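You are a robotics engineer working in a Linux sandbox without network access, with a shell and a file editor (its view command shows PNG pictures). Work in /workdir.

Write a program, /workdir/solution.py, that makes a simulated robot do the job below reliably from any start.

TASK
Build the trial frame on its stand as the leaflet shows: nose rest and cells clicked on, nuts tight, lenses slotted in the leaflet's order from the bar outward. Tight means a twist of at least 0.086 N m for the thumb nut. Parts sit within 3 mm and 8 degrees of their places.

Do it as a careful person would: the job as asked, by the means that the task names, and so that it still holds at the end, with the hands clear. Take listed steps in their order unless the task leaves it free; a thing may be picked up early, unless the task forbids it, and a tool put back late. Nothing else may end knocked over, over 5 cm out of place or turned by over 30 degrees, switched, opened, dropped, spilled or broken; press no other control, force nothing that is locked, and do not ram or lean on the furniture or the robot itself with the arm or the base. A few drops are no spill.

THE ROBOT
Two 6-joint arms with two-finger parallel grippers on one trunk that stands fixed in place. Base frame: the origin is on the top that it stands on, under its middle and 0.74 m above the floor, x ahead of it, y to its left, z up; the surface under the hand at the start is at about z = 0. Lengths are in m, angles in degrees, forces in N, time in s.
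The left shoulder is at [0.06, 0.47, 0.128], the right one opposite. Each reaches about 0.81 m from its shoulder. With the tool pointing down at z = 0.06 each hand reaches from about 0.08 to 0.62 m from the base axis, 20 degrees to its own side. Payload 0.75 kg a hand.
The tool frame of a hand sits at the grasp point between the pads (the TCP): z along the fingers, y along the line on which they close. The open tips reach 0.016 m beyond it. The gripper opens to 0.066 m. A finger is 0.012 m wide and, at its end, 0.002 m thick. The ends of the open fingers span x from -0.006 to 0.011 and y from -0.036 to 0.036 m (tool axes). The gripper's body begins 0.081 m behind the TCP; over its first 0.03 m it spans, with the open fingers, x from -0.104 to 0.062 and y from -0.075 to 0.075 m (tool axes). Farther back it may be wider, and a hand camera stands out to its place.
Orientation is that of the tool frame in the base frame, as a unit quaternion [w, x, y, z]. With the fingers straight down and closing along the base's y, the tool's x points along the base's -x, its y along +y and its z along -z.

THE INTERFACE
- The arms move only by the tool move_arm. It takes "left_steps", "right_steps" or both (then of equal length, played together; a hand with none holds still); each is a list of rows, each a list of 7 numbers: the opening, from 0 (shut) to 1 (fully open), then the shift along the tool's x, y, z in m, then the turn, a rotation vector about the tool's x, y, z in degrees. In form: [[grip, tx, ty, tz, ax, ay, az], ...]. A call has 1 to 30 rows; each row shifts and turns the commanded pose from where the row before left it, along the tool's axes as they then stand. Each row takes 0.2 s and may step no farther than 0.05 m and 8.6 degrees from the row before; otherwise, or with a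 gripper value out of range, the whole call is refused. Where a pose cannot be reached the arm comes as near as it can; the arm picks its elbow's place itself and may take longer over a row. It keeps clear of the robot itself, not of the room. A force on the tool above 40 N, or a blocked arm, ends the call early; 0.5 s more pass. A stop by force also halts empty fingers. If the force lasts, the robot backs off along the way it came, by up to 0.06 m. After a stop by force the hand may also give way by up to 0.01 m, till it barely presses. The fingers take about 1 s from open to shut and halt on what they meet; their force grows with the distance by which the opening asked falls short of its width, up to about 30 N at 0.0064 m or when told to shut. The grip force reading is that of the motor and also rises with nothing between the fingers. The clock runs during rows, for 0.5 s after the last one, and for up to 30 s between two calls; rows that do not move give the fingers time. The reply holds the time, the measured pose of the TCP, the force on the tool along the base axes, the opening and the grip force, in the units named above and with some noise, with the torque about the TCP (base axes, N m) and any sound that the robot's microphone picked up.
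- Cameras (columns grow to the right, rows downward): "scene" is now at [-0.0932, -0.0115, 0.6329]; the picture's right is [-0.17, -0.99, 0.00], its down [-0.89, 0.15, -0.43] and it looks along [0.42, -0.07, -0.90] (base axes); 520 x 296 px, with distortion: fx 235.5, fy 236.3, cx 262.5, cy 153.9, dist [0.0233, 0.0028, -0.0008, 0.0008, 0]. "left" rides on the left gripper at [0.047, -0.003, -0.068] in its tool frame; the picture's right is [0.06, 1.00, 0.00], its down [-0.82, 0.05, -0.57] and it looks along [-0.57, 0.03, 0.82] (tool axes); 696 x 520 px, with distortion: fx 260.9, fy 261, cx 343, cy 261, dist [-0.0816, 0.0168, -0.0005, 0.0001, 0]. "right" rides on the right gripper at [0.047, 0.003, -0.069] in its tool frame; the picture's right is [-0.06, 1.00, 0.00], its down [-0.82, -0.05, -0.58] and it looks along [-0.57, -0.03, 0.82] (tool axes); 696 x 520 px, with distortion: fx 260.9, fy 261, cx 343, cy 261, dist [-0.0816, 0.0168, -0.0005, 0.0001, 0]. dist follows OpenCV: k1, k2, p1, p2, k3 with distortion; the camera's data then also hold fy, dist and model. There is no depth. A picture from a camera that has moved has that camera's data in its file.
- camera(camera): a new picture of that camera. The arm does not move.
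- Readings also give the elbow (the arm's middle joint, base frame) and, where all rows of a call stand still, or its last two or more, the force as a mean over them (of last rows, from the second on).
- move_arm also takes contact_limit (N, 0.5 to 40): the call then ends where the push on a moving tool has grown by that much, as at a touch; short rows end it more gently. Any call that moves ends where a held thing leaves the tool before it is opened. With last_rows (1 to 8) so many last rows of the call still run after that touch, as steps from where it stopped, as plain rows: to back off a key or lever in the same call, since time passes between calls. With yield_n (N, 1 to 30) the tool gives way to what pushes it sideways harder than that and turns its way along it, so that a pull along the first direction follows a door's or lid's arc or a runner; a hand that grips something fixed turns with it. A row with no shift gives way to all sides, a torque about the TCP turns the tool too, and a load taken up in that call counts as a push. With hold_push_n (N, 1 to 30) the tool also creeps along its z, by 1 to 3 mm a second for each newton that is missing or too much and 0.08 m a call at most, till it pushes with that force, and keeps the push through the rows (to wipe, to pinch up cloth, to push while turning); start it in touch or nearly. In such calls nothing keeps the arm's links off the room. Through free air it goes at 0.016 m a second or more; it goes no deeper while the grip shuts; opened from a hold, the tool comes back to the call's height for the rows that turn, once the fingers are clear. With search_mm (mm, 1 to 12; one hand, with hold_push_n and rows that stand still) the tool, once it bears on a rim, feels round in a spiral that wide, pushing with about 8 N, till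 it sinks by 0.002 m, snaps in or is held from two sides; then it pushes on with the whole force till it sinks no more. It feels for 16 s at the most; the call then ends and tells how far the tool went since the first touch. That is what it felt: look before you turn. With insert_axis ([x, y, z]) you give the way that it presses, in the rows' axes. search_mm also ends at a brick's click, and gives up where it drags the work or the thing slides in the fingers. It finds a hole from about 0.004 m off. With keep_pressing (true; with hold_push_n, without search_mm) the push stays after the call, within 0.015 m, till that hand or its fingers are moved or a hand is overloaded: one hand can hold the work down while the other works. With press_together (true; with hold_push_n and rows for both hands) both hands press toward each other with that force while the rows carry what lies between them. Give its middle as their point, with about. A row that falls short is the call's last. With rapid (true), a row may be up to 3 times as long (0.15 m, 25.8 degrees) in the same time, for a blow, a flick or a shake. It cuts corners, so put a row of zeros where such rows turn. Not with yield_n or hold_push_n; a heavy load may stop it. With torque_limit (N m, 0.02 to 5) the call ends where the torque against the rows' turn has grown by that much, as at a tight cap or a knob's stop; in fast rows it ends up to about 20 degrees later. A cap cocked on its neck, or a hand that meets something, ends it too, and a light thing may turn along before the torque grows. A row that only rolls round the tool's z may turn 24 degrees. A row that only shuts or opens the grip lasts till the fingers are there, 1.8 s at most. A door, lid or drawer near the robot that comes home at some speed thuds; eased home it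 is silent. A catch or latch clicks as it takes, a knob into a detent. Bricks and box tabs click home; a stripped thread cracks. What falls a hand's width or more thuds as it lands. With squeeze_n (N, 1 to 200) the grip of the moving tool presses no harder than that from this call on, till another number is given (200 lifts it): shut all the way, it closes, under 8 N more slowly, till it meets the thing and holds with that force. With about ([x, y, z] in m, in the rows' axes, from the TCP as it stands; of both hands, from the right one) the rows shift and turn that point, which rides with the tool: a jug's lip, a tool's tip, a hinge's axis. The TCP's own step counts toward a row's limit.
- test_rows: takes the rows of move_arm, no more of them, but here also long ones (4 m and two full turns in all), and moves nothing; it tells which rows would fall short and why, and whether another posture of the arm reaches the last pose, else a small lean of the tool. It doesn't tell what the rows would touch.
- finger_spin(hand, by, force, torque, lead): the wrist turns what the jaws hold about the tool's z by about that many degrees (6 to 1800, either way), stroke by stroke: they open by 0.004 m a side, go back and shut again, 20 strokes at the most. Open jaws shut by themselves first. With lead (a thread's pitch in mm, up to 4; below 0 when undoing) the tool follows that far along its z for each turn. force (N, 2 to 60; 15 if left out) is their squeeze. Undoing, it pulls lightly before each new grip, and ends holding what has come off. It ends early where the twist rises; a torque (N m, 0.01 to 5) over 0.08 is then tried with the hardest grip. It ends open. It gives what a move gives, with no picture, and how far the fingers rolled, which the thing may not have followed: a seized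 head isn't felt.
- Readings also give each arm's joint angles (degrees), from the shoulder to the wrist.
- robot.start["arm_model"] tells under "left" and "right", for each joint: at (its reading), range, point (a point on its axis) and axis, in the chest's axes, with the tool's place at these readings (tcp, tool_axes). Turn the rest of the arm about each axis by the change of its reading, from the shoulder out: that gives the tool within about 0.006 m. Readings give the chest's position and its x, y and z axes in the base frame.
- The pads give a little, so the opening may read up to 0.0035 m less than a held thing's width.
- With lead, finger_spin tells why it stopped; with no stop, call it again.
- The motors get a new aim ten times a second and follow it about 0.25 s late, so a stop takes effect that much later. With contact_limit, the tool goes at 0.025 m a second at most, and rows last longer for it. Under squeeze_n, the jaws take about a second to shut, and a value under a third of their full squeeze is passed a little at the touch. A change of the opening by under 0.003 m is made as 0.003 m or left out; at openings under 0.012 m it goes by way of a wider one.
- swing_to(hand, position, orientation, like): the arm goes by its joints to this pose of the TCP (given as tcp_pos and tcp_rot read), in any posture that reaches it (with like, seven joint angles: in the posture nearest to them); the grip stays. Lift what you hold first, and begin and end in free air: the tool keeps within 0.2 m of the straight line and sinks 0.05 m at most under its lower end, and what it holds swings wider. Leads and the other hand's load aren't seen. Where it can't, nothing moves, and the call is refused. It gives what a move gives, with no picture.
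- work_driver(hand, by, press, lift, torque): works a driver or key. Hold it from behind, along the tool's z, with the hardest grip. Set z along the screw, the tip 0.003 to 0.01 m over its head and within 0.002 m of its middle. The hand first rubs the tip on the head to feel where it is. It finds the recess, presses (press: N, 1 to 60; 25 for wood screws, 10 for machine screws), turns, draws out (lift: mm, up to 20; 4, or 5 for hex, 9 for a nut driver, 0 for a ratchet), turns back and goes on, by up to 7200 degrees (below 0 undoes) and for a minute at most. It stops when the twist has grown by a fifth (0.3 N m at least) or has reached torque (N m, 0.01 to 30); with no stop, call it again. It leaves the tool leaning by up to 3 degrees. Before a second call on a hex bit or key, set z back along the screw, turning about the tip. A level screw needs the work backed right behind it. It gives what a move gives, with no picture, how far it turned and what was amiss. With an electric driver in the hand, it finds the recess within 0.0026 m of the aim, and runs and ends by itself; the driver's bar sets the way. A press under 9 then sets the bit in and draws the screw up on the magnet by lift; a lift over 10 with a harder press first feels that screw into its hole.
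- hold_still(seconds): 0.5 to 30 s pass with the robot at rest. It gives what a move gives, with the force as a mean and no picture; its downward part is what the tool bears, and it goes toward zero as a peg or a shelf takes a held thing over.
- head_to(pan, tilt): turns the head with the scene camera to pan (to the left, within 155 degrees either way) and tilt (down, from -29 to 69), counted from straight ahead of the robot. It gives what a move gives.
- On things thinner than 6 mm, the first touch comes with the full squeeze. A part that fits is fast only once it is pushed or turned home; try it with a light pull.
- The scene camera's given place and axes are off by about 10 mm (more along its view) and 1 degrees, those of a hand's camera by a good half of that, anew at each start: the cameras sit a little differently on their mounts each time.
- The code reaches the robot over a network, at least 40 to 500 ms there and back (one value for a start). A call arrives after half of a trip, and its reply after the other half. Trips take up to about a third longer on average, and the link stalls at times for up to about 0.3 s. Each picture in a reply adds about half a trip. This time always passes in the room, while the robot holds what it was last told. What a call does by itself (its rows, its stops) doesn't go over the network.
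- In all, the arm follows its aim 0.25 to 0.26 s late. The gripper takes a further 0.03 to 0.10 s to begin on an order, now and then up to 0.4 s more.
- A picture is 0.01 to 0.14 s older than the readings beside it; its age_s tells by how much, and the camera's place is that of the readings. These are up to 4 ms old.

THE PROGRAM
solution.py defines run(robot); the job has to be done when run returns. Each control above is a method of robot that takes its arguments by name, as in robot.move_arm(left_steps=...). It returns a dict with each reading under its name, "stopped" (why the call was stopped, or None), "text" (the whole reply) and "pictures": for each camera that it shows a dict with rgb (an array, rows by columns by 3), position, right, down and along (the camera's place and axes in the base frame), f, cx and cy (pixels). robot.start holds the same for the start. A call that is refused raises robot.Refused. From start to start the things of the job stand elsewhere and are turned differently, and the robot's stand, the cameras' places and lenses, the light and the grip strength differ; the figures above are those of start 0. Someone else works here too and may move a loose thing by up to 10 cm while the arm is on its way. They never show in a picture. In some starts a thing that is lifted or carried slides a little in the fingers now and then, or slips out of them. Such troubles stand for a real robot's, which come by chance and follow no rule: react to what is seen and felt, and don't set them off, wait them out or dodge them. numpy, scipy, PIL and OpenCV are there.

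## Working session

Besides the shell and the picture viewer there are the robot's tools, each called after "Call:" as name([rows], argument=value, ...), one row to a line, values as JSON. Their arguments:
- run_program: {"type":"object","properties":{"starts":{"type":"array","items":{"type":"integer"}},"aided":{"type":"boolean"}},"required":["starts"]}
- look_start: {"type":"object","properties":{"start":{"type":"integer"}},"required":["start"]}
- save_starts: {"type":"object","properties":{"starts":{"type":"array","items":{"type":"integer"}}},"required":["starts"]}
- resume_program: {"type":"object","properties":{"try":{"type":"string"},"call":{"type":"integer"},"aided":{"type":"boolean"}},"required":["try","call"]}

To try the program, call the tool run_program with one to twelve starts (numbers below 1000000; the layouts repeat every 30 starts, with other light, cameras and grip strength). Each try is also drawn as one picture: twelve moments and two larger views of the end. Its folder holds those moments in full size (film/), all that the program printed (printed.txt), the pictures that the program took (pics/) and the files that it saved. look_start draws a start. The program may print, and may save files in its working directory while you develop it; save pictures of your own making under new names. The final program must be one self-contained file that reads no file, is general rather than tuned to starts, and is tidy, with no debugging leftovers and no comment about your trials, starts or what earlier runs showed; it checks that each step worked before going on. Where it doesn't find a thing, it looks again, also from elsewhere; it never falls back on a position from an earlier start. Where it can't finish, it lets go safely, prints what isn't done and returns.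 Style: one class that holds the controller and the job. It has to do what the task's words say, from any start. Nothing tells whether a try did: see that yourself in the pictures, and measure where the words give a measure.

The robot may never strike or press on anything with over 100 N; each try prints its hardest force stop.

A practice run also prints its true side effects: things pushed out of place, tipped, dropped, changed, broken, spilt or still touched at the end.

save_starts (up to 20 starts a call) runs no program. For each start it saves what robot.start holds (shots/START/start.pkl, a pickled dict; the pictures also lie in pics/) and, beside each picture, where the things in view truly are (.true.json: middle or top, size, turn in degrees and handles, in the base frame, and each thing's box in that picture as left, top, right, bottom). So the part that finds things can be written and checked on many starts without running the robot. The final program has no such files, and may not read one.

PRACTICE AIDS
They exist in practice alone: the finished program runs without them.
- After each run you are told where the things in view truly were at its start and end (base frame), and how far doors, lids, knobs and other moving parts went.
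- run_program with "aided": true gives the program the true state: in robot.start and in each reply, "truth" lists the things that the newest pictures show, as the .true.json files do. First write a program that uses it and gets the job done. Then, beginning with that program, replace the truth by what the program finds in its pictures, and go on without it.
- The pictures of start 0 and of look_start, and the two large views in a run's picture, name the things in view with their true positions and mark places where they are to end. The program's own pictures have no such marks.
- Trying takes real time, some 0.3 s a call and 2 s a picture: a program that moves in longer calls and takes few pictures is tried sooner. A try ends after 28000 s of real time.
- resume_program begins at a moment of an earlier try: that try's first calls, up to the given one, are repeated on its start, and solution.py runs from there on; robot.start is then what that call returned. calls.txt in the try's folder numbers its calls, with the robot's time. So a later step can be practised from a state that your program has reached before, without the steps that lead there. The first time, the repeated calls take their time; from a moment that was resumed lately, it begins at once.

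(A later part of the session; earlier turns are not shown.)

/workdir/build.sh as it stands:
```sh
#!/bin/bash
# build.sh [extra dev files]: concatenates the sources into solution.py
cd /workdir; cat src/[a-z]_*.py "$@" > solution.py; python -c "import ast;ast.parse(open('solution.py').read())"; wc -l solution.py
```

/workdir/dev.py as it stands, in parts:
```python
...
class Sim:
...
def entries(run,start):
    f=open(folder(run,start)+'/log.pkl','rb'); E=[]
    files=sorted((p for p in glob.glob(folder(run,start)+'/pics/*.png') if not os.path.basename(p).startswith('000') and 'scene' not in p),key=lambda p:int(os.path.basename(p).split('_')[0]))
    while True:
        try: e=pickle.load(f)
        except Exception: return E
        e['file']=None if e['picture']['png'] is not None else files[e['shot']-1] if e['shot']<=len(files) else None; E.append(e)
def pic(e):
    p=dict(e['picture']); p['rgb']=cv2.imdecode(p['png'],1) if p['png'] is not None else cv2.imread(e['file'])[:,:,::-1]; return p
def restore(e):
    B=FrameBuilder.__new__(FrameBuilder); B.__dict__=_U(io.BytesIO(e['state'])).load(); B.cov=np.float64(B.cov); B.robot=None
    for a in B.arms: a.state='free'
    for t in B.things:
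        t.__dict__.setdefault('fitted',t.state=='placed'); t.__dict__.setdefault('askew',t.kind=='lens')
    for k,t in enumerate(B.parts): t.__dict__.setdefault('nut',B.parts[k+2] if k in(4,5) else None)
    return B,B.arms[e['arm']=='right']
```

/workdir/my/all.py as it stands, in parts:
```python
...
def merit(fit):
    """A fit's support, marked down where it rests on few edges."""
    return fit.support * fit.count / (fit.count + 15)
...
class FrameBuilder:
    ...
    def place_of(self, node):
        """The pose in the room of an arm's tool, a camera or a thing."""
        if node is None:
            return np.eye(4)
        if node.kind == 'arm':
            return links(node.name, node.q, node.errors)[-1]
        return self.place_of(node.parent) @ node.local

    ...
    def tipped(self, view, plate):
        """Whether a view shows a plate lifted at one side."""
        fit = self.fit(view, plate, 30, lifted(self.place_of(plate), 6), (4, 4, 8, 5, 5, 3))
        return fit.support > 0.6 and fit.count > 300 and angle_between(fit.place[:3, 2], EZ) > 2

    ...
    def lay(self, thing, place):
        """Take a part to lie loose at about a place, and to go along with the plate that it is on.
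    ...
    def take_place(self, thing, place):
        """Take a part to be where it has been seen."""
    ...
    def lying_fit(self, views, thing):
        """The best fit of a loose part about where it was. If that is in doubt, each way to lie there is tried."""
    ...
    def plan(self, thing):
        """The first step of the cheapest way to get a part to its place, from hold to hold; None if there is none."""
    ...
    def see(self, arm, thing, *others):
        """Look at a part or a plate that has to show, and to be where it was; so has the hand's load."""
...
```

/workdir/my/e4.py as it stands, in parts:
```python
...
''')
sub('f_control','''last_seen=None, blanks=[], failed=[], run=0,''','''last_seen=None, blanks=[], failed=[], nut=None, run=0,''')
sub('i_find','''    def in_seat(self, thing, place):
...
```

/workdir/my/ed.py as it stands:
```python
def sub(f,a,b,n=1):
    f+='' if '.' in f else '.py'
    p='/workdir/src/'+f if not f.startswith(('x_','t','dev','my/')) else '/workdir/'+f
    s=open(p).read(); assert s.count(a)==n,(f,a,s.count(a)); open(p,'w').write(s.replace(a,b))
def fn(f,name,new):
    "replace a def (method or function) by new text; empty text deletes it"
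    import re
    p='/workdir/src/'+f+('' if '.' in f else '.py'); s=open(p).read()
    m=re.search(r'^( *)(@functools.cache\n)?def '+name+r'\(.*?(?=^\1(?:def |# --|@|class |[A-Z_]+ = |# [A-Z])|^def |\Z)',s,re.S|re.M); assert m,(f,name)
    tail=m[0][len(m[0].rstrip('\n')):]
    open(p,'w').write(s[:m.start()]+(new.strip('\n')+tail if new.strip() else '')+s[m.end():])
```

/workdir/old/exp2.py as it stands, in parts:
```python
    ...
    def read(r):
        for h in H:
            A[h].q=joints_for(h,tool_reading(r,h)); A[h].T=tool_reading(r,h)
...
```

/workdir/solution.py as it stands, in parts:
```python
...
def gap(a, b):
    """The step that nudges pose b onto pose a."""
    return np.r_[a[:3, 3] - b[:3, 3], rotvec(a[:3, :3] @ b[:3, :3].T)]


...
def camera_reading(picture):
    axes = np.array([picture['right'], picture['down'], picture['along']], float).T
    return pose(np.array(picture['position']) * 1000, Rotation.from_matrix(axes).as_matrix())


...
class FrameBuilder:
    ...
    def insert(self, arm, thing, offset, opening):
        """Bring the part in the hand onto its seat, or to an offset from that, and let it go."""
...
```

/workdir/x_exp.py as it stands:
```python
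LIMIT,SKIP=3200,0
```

Call:
run_program(starts=[98,101,102,104,105,286,108,113,107,114,127,109], aided=true)

```text
start 98: the program ran to its end; ended at 0 s after 0 calls; force stops 0; side effects: none; picture: runs/036_start98/film.png
truly, at the start (base frame, m): trial frame stand middle [0.236, 0.029, 0.041], turned 174.0 degrees; bridge bar middle [0.38, -0.212, 0.032], turned -84.0 degrees; side arm middle [0.288, 0.328, 0.033], turned -81.0 degrees; side arm middle [0.294, 0.29, 0.033], turned -81.0 degrees; minus sphere lens middle [0.31, -0.218, 0.038], turned -84.0 degrees; plus sphere lens middle [0.244, -0.162, 0.038], turned -84.0 degrees; minus cylinder lens middle [0.257, -0.285, 0.038], turned -84.0 degrees; plus cylinder lens middle [0.304, -0.156, 0.038], turned -84.0 degrees; filter lens middle [0.25, -0.224, 0.038], turned -84.0 degrees; prism lens middle [0.316, -0.279, 0.038], turned -84.0 degrees; nose rest middle [0.224, 0.2, 0.016], turned 82.0 degrees; lens cell middle [0.38, 0.159, 0.028], turned -3.0 degrees; thumb nut middle [0.337, 0.258, 0.014], turned 23.0 degrees; lens cell middle [0.312, 0.195, 0.042], turned -81.0 degrees; thumb nut middle [0.303, 0.254, 0.014], turned -26.0 degrees; trial lens board middle [0.318, -0.219, 0.012], turned -84.0 degrees
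truly, at the end (base frame, m): trial frame stand middle [0.236, 0.029, 0.041], turned 174.0 degrees; bridge bar middle [0.38, -0.212, 0.032], turned -84.0 degrees; side arm middle [0.288, 0.328, 0.033], turned -81.0 degrees; side arm middle [0.294, 0.29, 0.033], turned -81.0 degrees; minus sphere lens middle [0.31, -0.218, 0.038], turned -84.0 degrees; plus sphere lens middle [0.244, -0.162, 0.038], turned -84.0 degrees; minus cylinder lens middle [0.257, -0.285, 0.038], turned -84.0 degrees; plus cylinder lens middle [0.304, -0.156, 0.038], turned -84.0 degrees; filter lens middle [0.25, -0.224, 0.038], turned -84.0 degrees; prism lens middle [0.316, -0.279, 0.038], turned -84.0 degrees; nose rest middle [0.224, 0.2, 0.016], turned 82.0 degrees; lens cell middle [0.38, 0.159, 0.028], turned -3.0 degrees; thumb nut middle [0.337, 0.258, 0.014], turned 23.0 degrees; lens cell middle [0.312, 0.195, 0.042], turned -81.0 degrees; thumb nut middle [0.303, 0.254, 0.014], turned -26.0 degrees; trial lens board middle [0.318, -0.219, 0.012], turned -84.0 degrees

start 101: the program ran to its end; ended at 0 s after 0 calls; force stops 0; side effects: none; picture: runs/036_start101/film.png
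truly, at the start (base frame, m): trial frame stand middle [0.328, 0.013, 0.041], turned -90.0 degrees; bridge bar middle [0.388, -0.208, 0.032], turned -92.0 degrees; side arm middle [0.321, 0.333, 0.033], turned -90.0 degrees; side arm middle [0.321, 0.295, 0.033], turned -90.0 degrees; minus sphere lens middle [0.319, -0.204, 0.038], turned -92.0 degrees; plus sphere lens middle [0.261, -0.14, 0.038], turned -92.0 degrees; minus cylinder lens middle [0.257, -0.264, 0.038], turned -92.0 degrees; plus cylinder lens middle [0.321, -0.142, 0.038], turned -92.0 degrees; filter lens middle [0.259, -0.202, 0.038], turned -92.0 degrees; prism lens middle [0.317, -0.266, 0.038], turned -92.0 degrees; nose rest middle [0.236, 0.241, 0.014], turned 12.0 degrees; lens cell middle [0.375, 0.164, 0.02], turned -108.0 degrees; thumb nut middle [0.412, 0.237, 0.014], turned 28.0 degrees; lens cell middle [0.323, 0.198, 0.042], turned -90.0 degrees; thumb nut middle [0.32, 0.139, 0.006], turned 112.0 degrees; trial lens board middle [0.326, -0.206, 0.012], turned -92.0 degrees
truly, at the end (base frame, m): trial frame stand middle [0.328, 0.013, 0.041], turned -90.0 degrees; bridge bar middle [0.388, -0.208, 0.032], turned -92.0 degrees; side arm middle [0.321, 0.333, 0.033], turned -90.0 degrees; side arm middle [0.321, 0.295, 0.033], turned -90.0 degrees; minus sphere lens middle [0.319, -0.204, 0.038], turned -92.0 degrees; plus sphere lens middle [0.261, -0.14, 0.038], turned -92.0 degrees; minus cylinder lens middle [0.257, -0.264, 0.038], turned -92.0 degrees; plus cylinder lens middle [0.321, -0.142, 0.038], turned -92.0 degrees; filter lens middle [0.259, -0.202, 0.038], turned -92.0 degrees; prism lens middle [0.317, -0.266, 0.038], turned -92.0 degrees; nose rest middle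 [0.236, 0.241, 0.014], turned 12.0 degrees; lens cell middle [0.375, 0.164, 0.02], turned -108.0 degrees; thumb nut middle [0.412, 0.237, 0.014], turned 28.0 degrees; lens cell middle [0.323, 0.198, 0.042], turned -90.0 degrees; thumb nut middle [0.32, 0.139, 0.006], turned 112.0 degrees; trial lens board middle [0.326, -0.206, 0.012], turned -92.0 degrees

start 102: the program ran to its end; ended at 0 s after 0 calls; force stops 0; side effects: none; picture: runs/036_start102/film.png
truly, at the start (base frame, m): trial frame stand middle [0.309, 0.013, 0.041], turned -10.0 degrees; bridge bar middle [0.384, -0.207, 0.032], turned -90.0 degrees; side arm middle [0.479, 0.326, 0.012], turned -91.0 degrees; side arm middle [0.321, 0.297, 0.033], turned -93.0 degrees; minus sphere lens middle [0.314, -0.205, 0.038], turned -90.0 degrees; plus sphere lens middle [0.254, -0.143, 0.038], turned -90.0 degrees; minus cylinder lens middle [0.254, -0.267, 0.038], turned -90.0 degrees; plus cylinder lens middle [0.314, -0.143, 0.038], turned -90.0 degrees; filter lens middle [0.254, -0.205, 0.038], turned -90.0 degrees; prism lens middle [0.314, -0.267, 0.038], turned -90.0 degrees; nose rest middle [0.397, 0.252, 0.016], turned -104.0 degrees; lens cell middle [0.383, 0.197, 0.042], turned -93.0 degrees; thumb nut middle [0.221, 0.253, 0.014], turned -152.0 degrees; lens cell middle [0.294, 0.183, 0.028], turned -20.0 degrees; thumb nut middle [0.356, 0.141, 0.007], turned 1.0 degrees; trial lens board middle [0.322, -0.207, 0.012], turned -90.0 degrees
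truly, at the end (base frame, m): trial frame stand middle [0.309, 0.013, 0.041], turned -10.0 degrees; bridge bar middle [0.384, -0.207, 0.032], turned -90.0 degrees; side arm middle [0.479, 0.326, 0.012], turned -91.0 degrees; side arm middle [0.321, 0.297, 0.033], turned -93.0 degrees; minus sphere lens middle [0.314, -0.205, 0.038], turned -90.0 degrees; plus sphere lens middle [0.254, -0.143, 0.038], turned -90.0 degrees; minus cylinder lens middle [0.254, -0.267, 0.038], turned -90.0 degrees; plus cylinder lens middle [0.314, -0.143, 0.038], turned -90.0 degrees; filter lens middle [0.254, -0.205, 0.038], turned -90.0 degrees; prism lens middle [0.314, -0.267, 0.038], turned -90.0 degrees; nose rest middle [0.397, 0.252, 0.016], turned -104.0 degrees; lens cell middle [0.383, 0.197, 0.042], turned -93.0 degrees; thumb nut middle [0.221, 0.253, 0.014], turned -152.0 degrees; lens cell middle [0.294, 0.183, 0.028], turned -20.0 degrees; thumb nut middle [0.356, 0.141, 0.007], turned 1.0 degrees; trial lens board middle [0.322, -0.207, 0.012], turned -90.0 degrees

start 104: the program ran to its end; ended at 0 s after 0 calls; force stops 0; side effects: none; picture: runs/036_start104/film.png
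truly, at the start (base frame, m): trial frame stand middle [0.307, 0.017, 0.041], turned -86.0 degrees; bridge bar middle [0.41, -0.221, 0.032], turned -89.0 degrees; side arm middle [0.321, 0.333, 0.033], turned -90.0 degrees; side arm middle [0.321, 0.295, 0.033], turned -90.0 degrees; minus sphere lens middle [0.34, -0.22, 0.038], turned -89.0 degrees; plus sphere lens middle [0.279, -0.159, 0.038], turned -89.0 degrees; minus cylinder lens middle [0.28, -0.283, 0.038], turned -89.0 degrees; plus cylinder lens middle [0.339, -0.158, 0.038], turned -89.0 degrees; filter lens middle [0.28, -0.221, 0.038], turned -89.0 degrees; prism lens middle [0.34, -0.282, 0.038], turned -89.0 degrees; nose rest middle [0.247, 0.204, 0.016], turned 131.0 degrees; lens cell middle [0.382, 0.25, 0.028], turned 107.0 degrees; thumb nut middle [0.319, 0.267, 0.014], turned -91.0 degrees; lens cell middle [0.338, 0.15, 0.018], turned -64.0 degrees; thumb nut middle [0.266, 0.141, 0.007], turned -2.0 degrees; trial lens board middle [0.348, -0.222, 0.012], turned -89.0 degrees
truly, at the end (base frame, m): trial frame stand middle [0.307, 0.017, 0.041], turned -86.0 degrees; bridge bar middle [0.41, -0.221, 0.032], turned -89.0 degrees; side arm middle [0.321, 0.333, 0.033], turned -90.0 degrees; side arm middle [0.321, 0.295, 0.033], turned -90.0 degrees; minus sphere lens middle [0.34, -0.22, 0.038], turned -89.0 degrees; plus sphere lens middle [0.279, -0.159, 0.038], turned -89.0 degrees; minus cylinder lens middle [0.28, -0.283, 0.038], turned -89.0 degrees; plus cylinder lens middle [0.339, -0.158, 0.038], turned -89.0 degrees; filter lens middle [0.28, -0.221, 0.038], turned -89.0 degrees; prism lens middle [0.34, -0.282, 0.038], turned -89.0 degrees; nose rest middle [0.247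, 0.204, 0.016], turned 131.0 degrees; lens cell middle [0.382, 0.25, 0.028], turned 107.0 degrees; thumb nut middle [0.319, 0.267, 0.014], turned -91.0 degrees; lens cell middle [0.338, 0.15, 0.018], turned -64.0 degrees; thumb nut middle [0.266, 0.141, 0.007], turned -2.0 degrees; trial lens board middle [0.348, -0.222, 0.012], turned -89.0 degrees

start 105: the program ran to its end; ended at 0 s after 0 calls; force stops 0; side effects: none; picture: runs/036_start105/film.png
truly, at the start (base frame, m): trial frame stand middle [0.294, 0.003, 0.041], turned 3.0 degrees; bridge bar middle [0.387, -0.204, 0.032], turned -90.0 degrees; side arm middle [0.316, 0.333, 0.033], turned -92.0 degrees; side arm middle [0.314, 0.295, 0.033], turned -92.0 degrees; minus sphere lens middle [0.317, -0.202, 0.038], turned -90.0 degrees; plus sphere lens middle [0.257, -0.139, 0.038], turned -90.0 degrees; minus cylinder lens middle [0.256, -0.263, 0.038], turned -90.0 degrees; plus cylinder lens middle [0.317, -0.14, 0.038], turned -90.0 degrees; filter lens middle [0.257, -0.201, 0.038], turned -90.0 degrees; prism lens middle [0.316, -0.264, 0.038], turned -90.0 degrees; nose rest middle [0.255, 0.16, 0.014], turned -159.0 degrees; lens cell middle [0.392, 0.249, 0.028], turned 92.0 degrees; thumb nut middle [0.326, 0.226, 0.014], turned -138.0 degrees; lens cell middle [0.387, 0.137, 0.018], turned 45.0 degrees; thumb nut middle [0.279, 0.252, 0.014], turned -92.0 degrees; frame parts board middle [0.314, 0.253, 0.035], turned -92.0 degrees
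truly, at the end (base frame, m): trial frame stand middle [0.294, 0.003, 0.041], turned 3.0 degrees; bridge bar middle [0.387, -0.204, 0.032], turned -90.0 degrees; side arm middle [0.316, 0.333, 0.033], turned -92.0 degrees; side arm middle [0.314, 0.295, 0.033], turned -92.0 degrees; minus sphere lens middle [0.317, -0.202, 0.038], turned -90.0 degrees; plus sphere lens middle [0.257, -0.139, 0.038], turned -90.0 degrees; minus cylinder lens middle [0.256, -0.263, 0.038], turned -90.0 degrees; plus cylinder lens middle [0.317, -0.14, 0.038], turned -90.0 degrees; filter lens middle [0.257, -0.201, 0.038], turned -90.0 degrees; prism lens middle [0.316, -0.264, 0.038], turned -90.0 degrees; nose rest middle [0.255, 0.16, 0.014], turned -159.0 degrees; lens cell middle [0.392, 0.249, 0.028], turned 92.0 degrees; thumb nut middle [0.326, 0.226, 0.014], turned -138.0 degrees; lens cell middle [0.387, 0.137, 0.018], turned 45.0 degrees; thumb nut middle [0.279, 0.252, 0.014], turned -92.0 degrees; frame parts board middle [0.314, 0.253, 0.035], turned -92.0 degrees

start 286: the program ran to its end; ended at 0 s after 0 calls; force stops 0; side effects: none; picture: runs/036_start286/film.png
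truly, at the start (base frame, m): trial frame stand middle [0.291, 0.031, 0.041], turned 91.0 degrees; bridge bar middle [0.4, -0.195, 0.032], turned -85.0 degrees; side arm middle [0.338, 0.341, 0.033], turned -92.0 degrees; side arm middle [0.337, 0.303, 0.033], turned -92.0 degrees; minus sphere lens middle [0.331, -0.199, 0.038], turned -85.0 degrees; plus sphere lens middle [0.266, -0.142, 0.038], turned -85.0 degrees; minus cylinder lens middle [0.276, -0.265, 0.038], turned -85.0 degrees; plus cylinder lens middle [0.325, -0.137, 0.038], turned -85.0 degrees; filter lens middle [0.271, -0.204, 0.038], turned -85.0 degrees; prism lens middle [0.336, -0.26, 0.038], turned -85.0 degrees; nose rest middle [0.267, 0.197, 0.04], turned -92.0 degrees; lens cell middle [0.401, 0.203, 0.042], turned -92.0 degrees; thumb nut middle [0.298, 0.27, 0.014], turned -52.0 degrees; lens cell middle [0.335, 0.206, 0.042], turned -92.0 degrees; thumb nut middle [0.37, 0.27, 0.014], turned 1.0 degrees; frame parts board middle [0.336, 0.26, 0.035], turned -92.0 degrees
truly, at the end (base frame, m): trial frame stand middle [0.291, 0.031, 0.041], turned 91.0 degrees; bridge bar middle [0.4, -0.195, 0.032], turned -85.0 degrees; side arm middle [0.338, 0.341, 0.033], turned -92.0 degrees; side arm middle [0.337, 0.303, 0.033], turned -92.0 degrees; minus sphere lens middle [0.331, -0.199, 0.038], turned -85.0 degrees; plus sphere lens middle [0.266, -0.142, 0.038], turned -85.0 degrees; minus cylinder lens middle [0.276, -0.265, 0.038], turned -85.0 degrees; plus cylinder lens middle [0.325, -0.137, 0.038], turned -85.0 degrees; filter lens middle [0.271, -0.204, 0.038], turned -85.0 degrees; prism lens middle [0.336, -0.26, 0.038], turned -85.0 degrees; nose rest middle [0.267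, 0.197, 0.04], turned -92.0 degrees; lens cell middle [0.401, 0.203, 0.042], turned -92.0 degrees; thumb nut middle [0.298, 0.27, 0.014], turned -52.0 degrees; lens cell middle [0.335, 0.206, 0.042], turned -92.0 degrees; thumb nut middle [0.37, 0.27, 0.014], turned 1.0 degrees; frame parts board middle [0.336, 0.26, 0.035], turned -92.0 degrees

start 108: the program ran to its end; ended at 0 s after 0 calls; force stops 0; side effects: none; picture: runs/036_start108/film.png
truly, at the start (base frame, m): trial frame stand middle [0.298, 0.069, 0.041], turned -92.0 degrees; bridge bar middle [0.38, -0.195, 0.032], turned -98.0 degrees; side arm middle [0.324, 0.39, 0.033], turned -94.0 degrees; side arm middle [0.321, 0.352, 0.033], turned -94.0 degrees; minus sphere lens middle [0.311, -0.184, 0.038], turned -98.0 degrees; plus sphere lens middle [0.259, -0.114, 0.038], turned -98.0 degrees; minus cylinder lens middle [0.243, -0.237, 0.038], turned -98.0 degrees; plus cylinder lens middle [0.319, -0.122, 0.038], turned -98.0 degrees; filter lens middle [0.251, -0.176, 0.038], turned -98.0 degrees; prism lens middle [0.303, -0.245, 0.038], turned -98.0 degrees; nose rest middle [0.232, 0.208, 0.012], turned -173.0 degrees; lens cell middle [0.407, 0.296, 0.02], turned -164.0 degrees; lens cell middle [0.307, 0.224, 0.028], turned 54.0 degrees; thumb nut middle [0.285, 0.31, 0.014], turned -94.0 degrees; frame parts board middle [0.32, 0.31, 0.035], turned -94.0 degrees; trial lens board middle [0.318, -0.187, 0.012], turned -98.0 degrees
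truly, at the end (base frame, m): trial frame stand middle [0.298, 0.069, 0.041], turned -92.0 degrees; bridge bar middle [0.38, -0.195, 0.032], turned -98.0 degrees; side arm middle [0.324, 0.39, 0.033], turned -94.0 degrees; side arm middle [0.321, 0.352, 0.033], turned -94.0 degrees; minus sphere lens middle [0.311, -0.184, 0.038], turned -98.0 degrees; plus sphere lens middle [0.259, -0.114, 0.038], turned -98.0 degrees; minus cylinder lens middle [0.243, -0.237, 0.038], turned -98.0 degrees; plus cylinder lens middle [0.319, -0.122, 0.038], turned -98.0 degrees; filter lens middle [0.251, -0.176, 0.038], turned -98.0 degrees; prism lens middle [0.303, -0.245, 0.038], turned -98.0 degrees; nose rest middle [0.232, 0.208, 0.012], turned -173.0 degrees; lens cell middle [0.407, 0.296, 0.02], turned -164.0 degrees; lens cell middle [0.307, 0.224, 0.028], turned 54.0 degrees; thumb nut middle [0.285, 0.31, 0.014], turned -94.0 degrees; frame parts board middle [0.32, 0.31, 0.035], turned -94.0 degrees; trial lens board middle [0.318, -0.187, 0.012], turned -98.0 degrees

start 113: the program ran to its end; ended at 0 s after 0 calls; force stops 0; side effects: none; picture: runs/036_start113/film.png
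truly, at the start (base frame, m): trial frame stand middle [0.272, -0.006, 0.041], turned 4.0 degrees; bridge bar middle [0.384, -0.207, 0.032], turned -90.0 degrees; side arm middle [0.321, 0.333, 0.033], turned -90.0 degrees; side arm middle [0.321, 0.295, 0.033], turned -90.0 degrees; minus sphere lens middle [0.314, -0.205, 0.038], turned -90.0 degrees; plus sphere lens middle [0.254, -0.143, 0.038], turned -90.0 degrees; minus cylinder lens middle [0.254, -0.267, 0.038], turned -90.0 degrees; plus cylinder lens middle [0.314, -0.143, 0.038], turned -90.0 degrees; filter lens middle [0.254, -0.205, 0.038], turned -90.0 degrees; prism lens middle [0.314, -0.267, 0.038], turned -90.0 degrees; nose rest middle [0.338, 0.254, 0.016], turned -180.0 degrees; lens cell middle [0.389, 0.158, 0.02], turned -99.0 degrees; lens cell middle [0.3, 0.125, 0.017], turned -60.0 degrees; thumb nut middle [0.253, 0.131, 0.006], turned -139.0 degrees; trial lens board middle [0.322, -0.207, 0.012], turned -90.0 degrees; frame parts board middle [0.322, 0.253, 0.035], turned -90.0 degrees
truly, at the end (base frame, m): trial frame stand middle [0.272, -0.006, 0.041], turned 4.0 degrees; bridge bar middle [0.384, -0.207, 0.032], turned -90.0 degrees; side arm middle [0.321, 0.333, 0.033], turned -90.0 degrees; side arm middle [0.321, 0.295, 0.033], turned -90.0 degrees; minus sphere lens middle [0.314, -0.205, 0.038], turned -90.0 degrees; plus sphere lens middle [0.254, -0.143, 0.038], turned -90.0 degrees; minus cylinder lens middle [0.254, -0.267, 0.038], turned -90.0 degrees; plus cylinder lens middle [0.314, -0.143, 0.038], turned -90.0 degrees; filter lens middle [0.254, -0.205, 0.038], turned -90.0 degrees; prism lens middle [0.314, -0.267, 0.038], turned -90.0 degrees; nose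 rest middle [0.338, 0.254, 0.016], turned -180.0 degrees; lens cell middle [0.389, 0.158, 0.02], turned -99.0 degrees; lens cell middle [0.3, 0.125, 0.017], turned -60.0 degrees; thumb nut middle [0.253, 0.131, 0.006], turned -139.0 degrees; trial lens board middle [0.322, -0.207, 0.012], turned -90.0 degrees; frame parts board middle [0.322, 0.253, 0.035], turned -90.0 degrees

start 107: the program ran to its end; ended at 0 s after 0 calls; force stops 0; side effects: none; picture: runs/036_start107/film.png
truly, at the start (base frame, m): trial frame stand middle [0.238, 0.028, 0.041], turned -105.0 degrees; bridge bar middle [0.39, -0.213, 0.032], turned -85.0 degrees; side arm middle [0.321, 0.333, 0.033], turned -90.0 degrees; side arm middle [0.321, 0.295, 0.033], turned -90.0 degrees; minus sphere lens middle [0.321, -0.217, 0.038], turned -85.0 degrees; plus sphere lens middle [0.255, -0.16, 0.038], turned -85.0 degrees; minus cylinder lens middle [0.266, -0.284, 0.038], turned -85.0 degrees; plus cylinder lens middle [0.315, -0.155, 0.038], turned -85.0 degrees; filter lens middle [0.261, -0.222, 0.038], turned -85.0 degrees; prism lens middle [0.326, -0.278, 0.038], turned -85.0 degrees; nose rest middle [0.298, 0.176, 0.016], turned -153.0 degrees; lens cell middle [0.354, 0.231, 0.028], turned -95.0 degrees; thumb nut middle [0.247, 0.251, 0.014], turned -90.0 degrees; lens cell middle [0.393, 0.122, 0.02], turned -33.0 degrees; thumb nut middle [0.417, 0.278, 0.014], turned -27.0 degrees; trial lens board middle [0.329, -0.218, 0.012], turned -85.0 degrees
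truly, at the end (base frame, m): trial frame stand middle [0.238, 0.028, 0.041], turned -105.0 degrees; bridge bar middle [0.39, -0.213, 0.032], turned -85.0 degrees; side arm middle [0.321, 0.333, 0.033], turned -90.0 degrees; side arm middle [0.321, 0.295, 0.033], turned -90.0 degrees; minus sphere lens middle [0.321, -0.217, 0.038], turned -85.0 degrees; plus sphere lens middle [0.255, -0.16, 0.038], turned -85.0 degrees; minus cylinder lens middle [0.266, -0.284, 0.038], turned -85.0 degrees; plus cylinder lens middle [0.315, -0.155, 0.038], turned -85.0 degrees; filter lens middle [0.261, -0.222, 0.038], turned -85.0 degrees; prism lens middle [0.326, -0.278, 0.038], turned -85.0 degrees; nose rest middle [0.298, 0.176, 0.016], turned -153.0 degrees; lens cell middle [0.354, 0.231, 0.028], turned -95.0 degrees; thumb nut middle [0.247, 0.251, 0.014], turned -90.0 degrees; lens cell middle [0.393, 0.122, 0.02], turned -33.0 degrees; thumb nut middle [0.417, 0.278, 0.014], turned -27.0 degrees; trial lens board middle [0.329, -0.218, 0.012], turned -85.0 degrees

start 114: the program ran to its end; ended at 0 s after 0 calls; force stops 0; side effects: none; picture: runs/036_start114/film.png
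truly, at the start (base frame, m): trial frame stand middle [0.313, 0.022, 0.041], turned -29.0 degrees; bridge bar middle [0.384, -0.207, 0.032], turned -90.0 degrees; side arm middle [0.32, 0.344, 0.033], turned -93.0 degrees; side arm middle [0.405, 0.292, 0.01], turned -87.0 degrees; minus sphere lens middle [0.314, -0.205, 0.038], turned -90.0 degrees; plus sphere lens middle [0.254, -0.143, 0.038], turned -90.0 degrees; minus cylinder lens middle [0.254, -0.267, 0.038], turned -90.0 degrees; plus cylinder lens middle [0.314, -0.143, 0.038], turned -90.0 degrees; filter lens middle [0.254, -0.205, 0.038], turned -90.0 degrees; prism lens middle [0.314, -0.267, 0.038], turned -90.0 degrees; nose rest middle [0.248, 0.201, 0.04], turned -93.0 degrees; lens cell middle [0.382, 0.206, 0.042], turned -93.0 degrees; thumb nut middle [0.239, 0.303, 0.014], turned -169.0 degrees; lens cell middle [0.316, 0.209, 0.042], turned -93.0 degrees; thumb nut middle [0.283, 0.264, 0.014], turned -93.0 degrees; frame parts board middle [0.318, 0.264, 0.035], turned -93.0 degrees
truly, at the end (base frame, m): trial frame stand middle [0.313, 0.022, 0.041], turned -29.0 degrees; bridge bar middle [0.384, -0.207, 0.032], turned -90.0 degrees; side arm middle [0.32, 0.344, 0.033], turned -93.0 degrees; side arm middle [0.405, 0.292, 0.01], turned -87.0 degrees; minus sphere lens middle [0.314, -0.205, 0.038], turned -90.0 degrees; plus sphere lens middle [0.254, -0.143, 0.038], turned -90.0 degrees; minus cylinder lens middle [0.254, -0.267, 0.038], turned -90.0 degrees; plus cylinder lens middle [0.314, -0.143, 0.038], turned -90.0 degrees; filter lens middle [0.254, -0.205, 0.038], turned -90.0 degrees; prism lens middle [0.314, -0.267, 0.038], turned -90.0 degrees; nose rest middle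 [0.248, 0.201, 0.04], turned -93.0 degrees; lens cell middle [0.382, 0.206, 0.042], turned -93.0 degrees; thumb nut middle [0.239, 0.303, 0.014], turned -169.0 degrees; lens cell middle [0.316, 0.209, 0.042], turned -93.0 degrees; thumb nut middle [0.283, 0.264, 0.014], turned -93.0 degrees; frame parts board middle [0.318, 0.264, 0.035], turned -93.0 degrees

start 127: the program ran to its end; ended at 0 s after 0 calls; force stops 0; side effects: none; picture: runs/036_start127/film.png
truly, at the start (base frame, m): trial frame stand middle [0.309, 0.014, 0.041], turned -88.0 degrees; bridge bar middle [0.397, -0.205, 0.032], turned -86.0 degrees; side arm middle [0.321, 0.333, 0.033], turned -90.0 degrees; side arm middle [0.321, 0.295, 0.033], turned -90.0 degrees; minus sphere lens middle [0.327, -0.209, 0.038], turned -86.0 degrees; plus sphere lens middle [0.262, -0.151, 0.038], turned -86.0 degrees; minus cylinder lens middle [0.272, -0.275, 0.038], turned -86.0 degrees; plus cylinder lens middle [0.322, -0.147, 0.038], turned -86.0 degrees; filter lens middle [0.267, -0.213, 0.038], turned -86.0 degrees; prism lens middle [0.331, -0.271, 0.038], turned -86.0 degrees; nose rest middle [0.219, 0.214, 0.012], turned -162.0 degrees; lens cell middle [0.389, 0.198, 0.042], turned -90.0 degrees; thumb nut middle [0.353, 0.137, 0.006], turned 50.0 degrees; lens cell middle [0.275, 0.19, 0.028], turned -128.0 degrees; thumb nut middle [0.287, 0.251, 0.014], turned -90.0 degrees; trial lens board middle [0.335, -0.21, 0.012], turned -86.0 degrees
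truly, at the end (base frame, m): trial frame stand middle [0.309, 0.014, 0.041], turned -88.0 degrees; bridge bar middle [0.397, -0.205, 0.032], turned -86.0 degrees; side arm middle [0.321, 0.333, 0.033], turned -90.0 degrees; side arm middle [0.321, 0.295, 0.033], turned -90.0 degrees; minus sphere lens middle [0.327, -0.209, 0.038], turned -86.0 degrees; plus sphere lens middle [0.262, -0.151, 0.038], turned -86.0 degrees; minus cylinder lens middle [0.272, -0.275, 0.038], turned -86.0 degrees; plus cylinder lens middle [0.322, -0.147, 0.038], turned -86.0 degrees; filter lens middle [0.267, -0.213, 0.038], turned -86.0 degrees; prism lens middle [0.331, -0.271, 0.038], turned -86.0 degrees; nose rest middle [0.219, 0.214, 0.012], turned -162.0 degrees; lens cell middle [0.389, 0.198, 0.042], turned -90.0 degrees; thumb nut middle [0.353, 0.137, 0.006], turned 50.0 degrees; lens cell middle [0.275, 0.19, 0.028], turned -128.0 degrees; thumb nut middle [0.287, 0.251, 0.014], turned -90.0 degrees; trial lens board middle [0.335, -0.21, 0.012], turned -86.0 degrees

start 109: the program ran to its end; ended at 0 s after 0 calls; force stops 0; side effects: none; picture: runs/036_start109/film.png
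truly, at the start (base frame, m): trial frame stand middle [0.335, 0.025, 0.041], turned 5.0 degrees; bridge bar middle [0.392, -0.22, 0.032], turned -91.0 degrees; side arm middle [0.322, 0.338, 0.034], turned -95.0 degrees; side arm middle [0.306, 0.301, 0.033], turned -91.0 degrees; minus sphere lens middle [0.322, -0.216, 0.038], turned -91.0 degrees; plus sphere lens middle [0.263, -0.153, 0.038], turned -91.0 degrees; minus cylinder lens middle [0.26, -0.277, 0.038], turned -91.0 degrees; plus cylinder lens middle [0.323, -0.154, 0.038], turned -91.0 degrees; filter lens middle [0.262, -0.215, 0.038], turned -91.0 degrees; prism lens middle [0.32, -0.278, 0.038], turned -91.0 degrees; nose rest middle [0.313, 0.261, 0.016], turned 93.0 degrees; lens cell middle [0.396, 0.204, 0.028], turned 76.0 degrees; thumb nut middle [0.248, 0.149, 0.007], turned -1.0 degrees; lens cell middle [0.305, 0.204, 0.042], turned -91.0 degrees; thumb nut middle [0.308, 0.137, 0.006], turned -179.0 degrees; trial lens board middle [0.33, -0.218, 0.012], turned -91.0 degrees
truly, at the end (base frame, m): trial frame stand middle [0.335, 0.025, 0.041], turned 5.0 degrees; bridge bar middle [0.392, -0.22, 0.032], turned -91.0 degrees; side arm middle [0.322, 0.338, 0.034], turned -95.0 degrees; side arm middle [0.306, 0.301, 0.033], turned -91.0 degrees; minus sphere lens middle [0.322, -0.216, 0.038], turned -91.0 degrees; plus sphere lens middle [0.263, -0.153, 0.038], turned -91.0 degrees; minus cylinder lens middle [0.26, -0.277, 0.038], turned -91.0 degrees; plus cylinder lens middle [0.323, -0.154, 0.038], turned -91.0 degrees; filter lens middle [0.262, -0.215, 0.038], turned -91.0 degrees; prism lens middle [0.32, -0.278, 0.038], turned -91.0 degrees; nose rest middle [0.313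, 0.261, 0.016], turned 93.0 degrees; lens cell middle [0.396, 0.204, 0.028], turned 76.0 degrees; thumb nut middle [0.248, 0.149, 0.007], turned -1.0 degrees; lens cell middle [0.305, 0.204, 0.042], turned -91.0 degrees; thumb nut middle [0.308, 0.137, 0.006], turned -179.0 degrees; trial lens board middle [0.33, -0.218, 0.012], turned -91.0 degrees
```

```bash
cd /workdir && cat runs/036_start98/log.txt; ls runs/036_start98; cat runs/036_start98/printed.txt
```

```text
     0 c0 fit = self.fit(view, arm, 60)
  File "solution.py", line 2672, in fit
    f=super().fit(view,thing,*a,**k); s.merits.append((thing,f)); return f
  File "solution.py", line 1333, in fit
    cov = moves @ self.cov @ moves.T + self.doubt(thing, spread, place) + 1e-6 * np.eye(6)
                                       ~~~~~~~~~~^^^^^^^^^^^^^^^^^^^^^^
  File "solution.py", line 1114, in doubt
    axes = {'held': thing.local, 'placed': np.eye(4), 'slotted': np.eye(4)}.get(thing.state, place)
                    ^^^^^^^^^^^
AttributeError: 'Node' object has no attribute 'local'. Did you mean: 'load'?

     0 c0 END
film
film.png
log.pkl
log.txt
pics
printed.txt
solution.py
```

```bash
cd /workdir && python - <<'EOF'
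import sys; sys.path.insert(0,'my')
from ed import *
sub('f_control',"""        axes = {'held': thing.local, 'placed': np.eye(4), 'slotted': np.eye(4)}.get(thing.state, place)
""","""        axes = thing.local if thing.state == 'held' else np.eye(4) if thing.state in ('placed', 'slotted') else place
""")
EOF
cat > my/smoke.py <<'EOF'
# runs solution.py on the kinematic stand-in, which serves the recorded picture nearest to the camera's pose
exec(open('dev.py').read())
run_,s=int(sys.argv[1]),int(sys.argv[2]); E=[e for e in entries(run_,s) if e['file']]; E=E[:int(sys.argv[3])]
class Rec(Sim):
    n=0
    def camera(z,camera):
        r=Sim.camera(z,camera); C=camera_reading(r['pictures'][camera]); z.n+=1
        if z.n>int(sys.argv[4]): raise KeyboardInterrupt
        e=min((e for e in E if e['arm']==camera),key=lambda e:np.linalg.norm(gap(camera_reading(e['picture']),C)*(1,1,1,3,3,3)))
        r['pictures'][camera]['rgb']=pic(e)['rgb']; return r
S=Rec(s%30); src=open('solution.py').read(); os.chdir('my'); G={}; exec(compile(src,'solution.py','exec'),G)
try: G['run'](S)
except KeyboardInterrupt: print('smoke ok',S.n)
EOF
./build.sh x_log.py x_exp.py; time python my/smoke.py 35 80 60 30; cut -c1-150 my/log.txt | tail -40
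```

```text
2723 solution.py
smoke ok 31
    45 c40  best bar 45 0.40 [ 430.7 -231.8   32.5] up [0. 0. 1.]
    45 c40 PLAN bar 1.6s
    45 c40 PICK right bar grasp[ 0.  0. -4.]z[-0.3  0.  -1. ]y[0. 1. 0.] [0. 0. 0. 0. 0. 0.] 33.80
    50 c42  #15 R !lens board 14,20+8 n920; bar 49,40 n321 d6.2/2.0
    52 c44  #16 R !lens board 10,15+8 n1003; bar 7,66 n470 d8.4/14.3
    52 c44 SETBACK the bar has moved
    52 c44 RECOVER
    54 c45 PLAN bar 1.4s
    54 c45 PICK right bar grasp[15.  0. -4.]z[ 0.  0. -1.]y[0. 1. 0.] [0. 0. 0. 0. 0. 0.] 33.80
    54 c47  #17 R !lens board 11,19+8 n915; bar 70,69 n405 d6.1/2.0
    56 c49  #18 R !lens board 8,10+8 n960; bar 10,55 n415 d7.9/4.1
    58 c54  aside [0.4]
    59 c55  lower 0.00 -0.02 [0 0 0] [-0.   0.1  0. ]
    59 c57  opening 0.00
    59 c57 SETBACK the bar is not between the fingers as it should be
    59 c57 RECOVER
    61 c58 EXAMINE bar
    63 c60  #19 R !lens board 8,8+4 n675
    66 c62  #20 R stand 13,12+2 n561 d41.2/31.2; lens board 7,6+8 n541 d89.2/30.8; !parts board 15 n66
    69 c64  #21 R stand 16,12+2 n490 d36.6/1.2; !parts board 11,12+24 n300; lens board 13,20+16 n871 d31.3/1.5
    69 c64  best bar 24 0.29 [ 477.5 -156.5   28.8] up [ 0. -0.  1.]
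    69 c64  best bar 45 0.29 [ 477.1 -156.2   29. ] up [-0.  0.  1.]
    69 c64  LOSE bar
    69 c64 FIND bar
    69 c64  SEARCH [bar] [ 506.5 -177.9] 130
    70 c66   #22 R !parts board 2,19+7 n199; !lens board 4,5+8 n796; !stand 0,0+4 n253
    73 c68   #23 R !lens board 4,4+4 n806; !stand 0,0+2 n242
    79 c70   #24 R !lens board 6,7+4 n765
    79 c70   best bar 24 0.15 [ 445.9 -150.    20. ] up [ 0.  -0.2  1. ]
    79 c70  SEARCH [bar] [ 432.6 -209.9] 170
    80 c72   #25 R !lens board 6,5+4 n776
    83 c74   #26 R !lens board 5,6+8 n812; !stand 1,1+2 n354
    86 c76   #27 R !lens board 8,8+8 n747; !stand 7,10+2 n307
    86 c76   best bar 24 0.28 [ 482.3 -243.2   43.3] up [-0. -0.  1.]
    86 c76  SEARCH [bar] [ 380 -240] 150
    87 c78   #28 R lens board 7,7+8 n816 d71.6/29.7; stand 1,1+2 n208 d190.8/29.8
    90 c80   #29 R lens board 22,23+16 n921 d17.4/90.1; stand 0,0+2 n641 d347.8/90.0; !parts board 2 n92
    92 c82   #30 R lens board 37,48 n904 d7.0/0.7; stand 27,31+2 n636 d13.6/0.9
    92 c82   best bar 24 0.65 [ 441.1 -277.7   30.9] up [ 0. -0.  1.]
    92 c82  EXAMINE bar
real	1m28.194s
user	2m0.088s
sys	0m0.403s
```

```bash
cd /workdir && cat > my/q69.py <<'EOF'
exec(open('dev.py').read())
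E=entries(35,80); n=0
for e in E:
    if 'pick' in e['where'] and e['shot']>110 and n<4:
        B,arm=restore(e); n+=1; B.snap0=B.snap; P=pic(e); B.snap=lambda arm,picture=None,B=B,P=P:B.snap0(arm,P)
        t=arm.load or next(p for p in B.parts if not p.done)
        if not arm.load: B.lay(t,B.place_of(t))
        v=B.see(arm,t); print(e['shot'],t.name,t.state,[x.name for x in v.seen],B.tipped(v,B.lens_board))
        if not arm.load:
            f=B.lying_fit([v],t); B.take_place(t,f.place); print(merit(f),t.state,B.plan(t).func.__name__)
EOF
python my/q69.py
```

```text
116 right nut loose ['lens board', 'stand', 'parts board', 'right nut'] False
0.42700786905791444 loose pick
117 right nut loose ['lens board', 'stand', 'parts board', 'right nut'] False
0.5054692748228866 loose pick
118 right nut held ['lens board', 'stand', 'parts board', 'right nut'] False
121 right nut loose ['stand', 'lens board', 'parts board', 'right nut'] False
0.45070602917670943 loose pick
```

```bash
cd /workdir && sed -i "s/e\['shot'\]>110/e['shot']>140/" my/q69.py && python my/q69.py && ./build.sh x_log.py x_exp.py
```

```text
144 black lens slotted ['lens board', 'black lens'] False
0.5383666257944468 loose pick
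145 black lens slotted ['lens board', 'black lens'] False
0.7106743406694982 loose pick
146 black lens held ['lens board', 'stand', 'black lens'] False
151 yellow lens slotted ['lens board', 'yellow lens'] False
0.755237110519238 slotted pick
2723 solution.py
```

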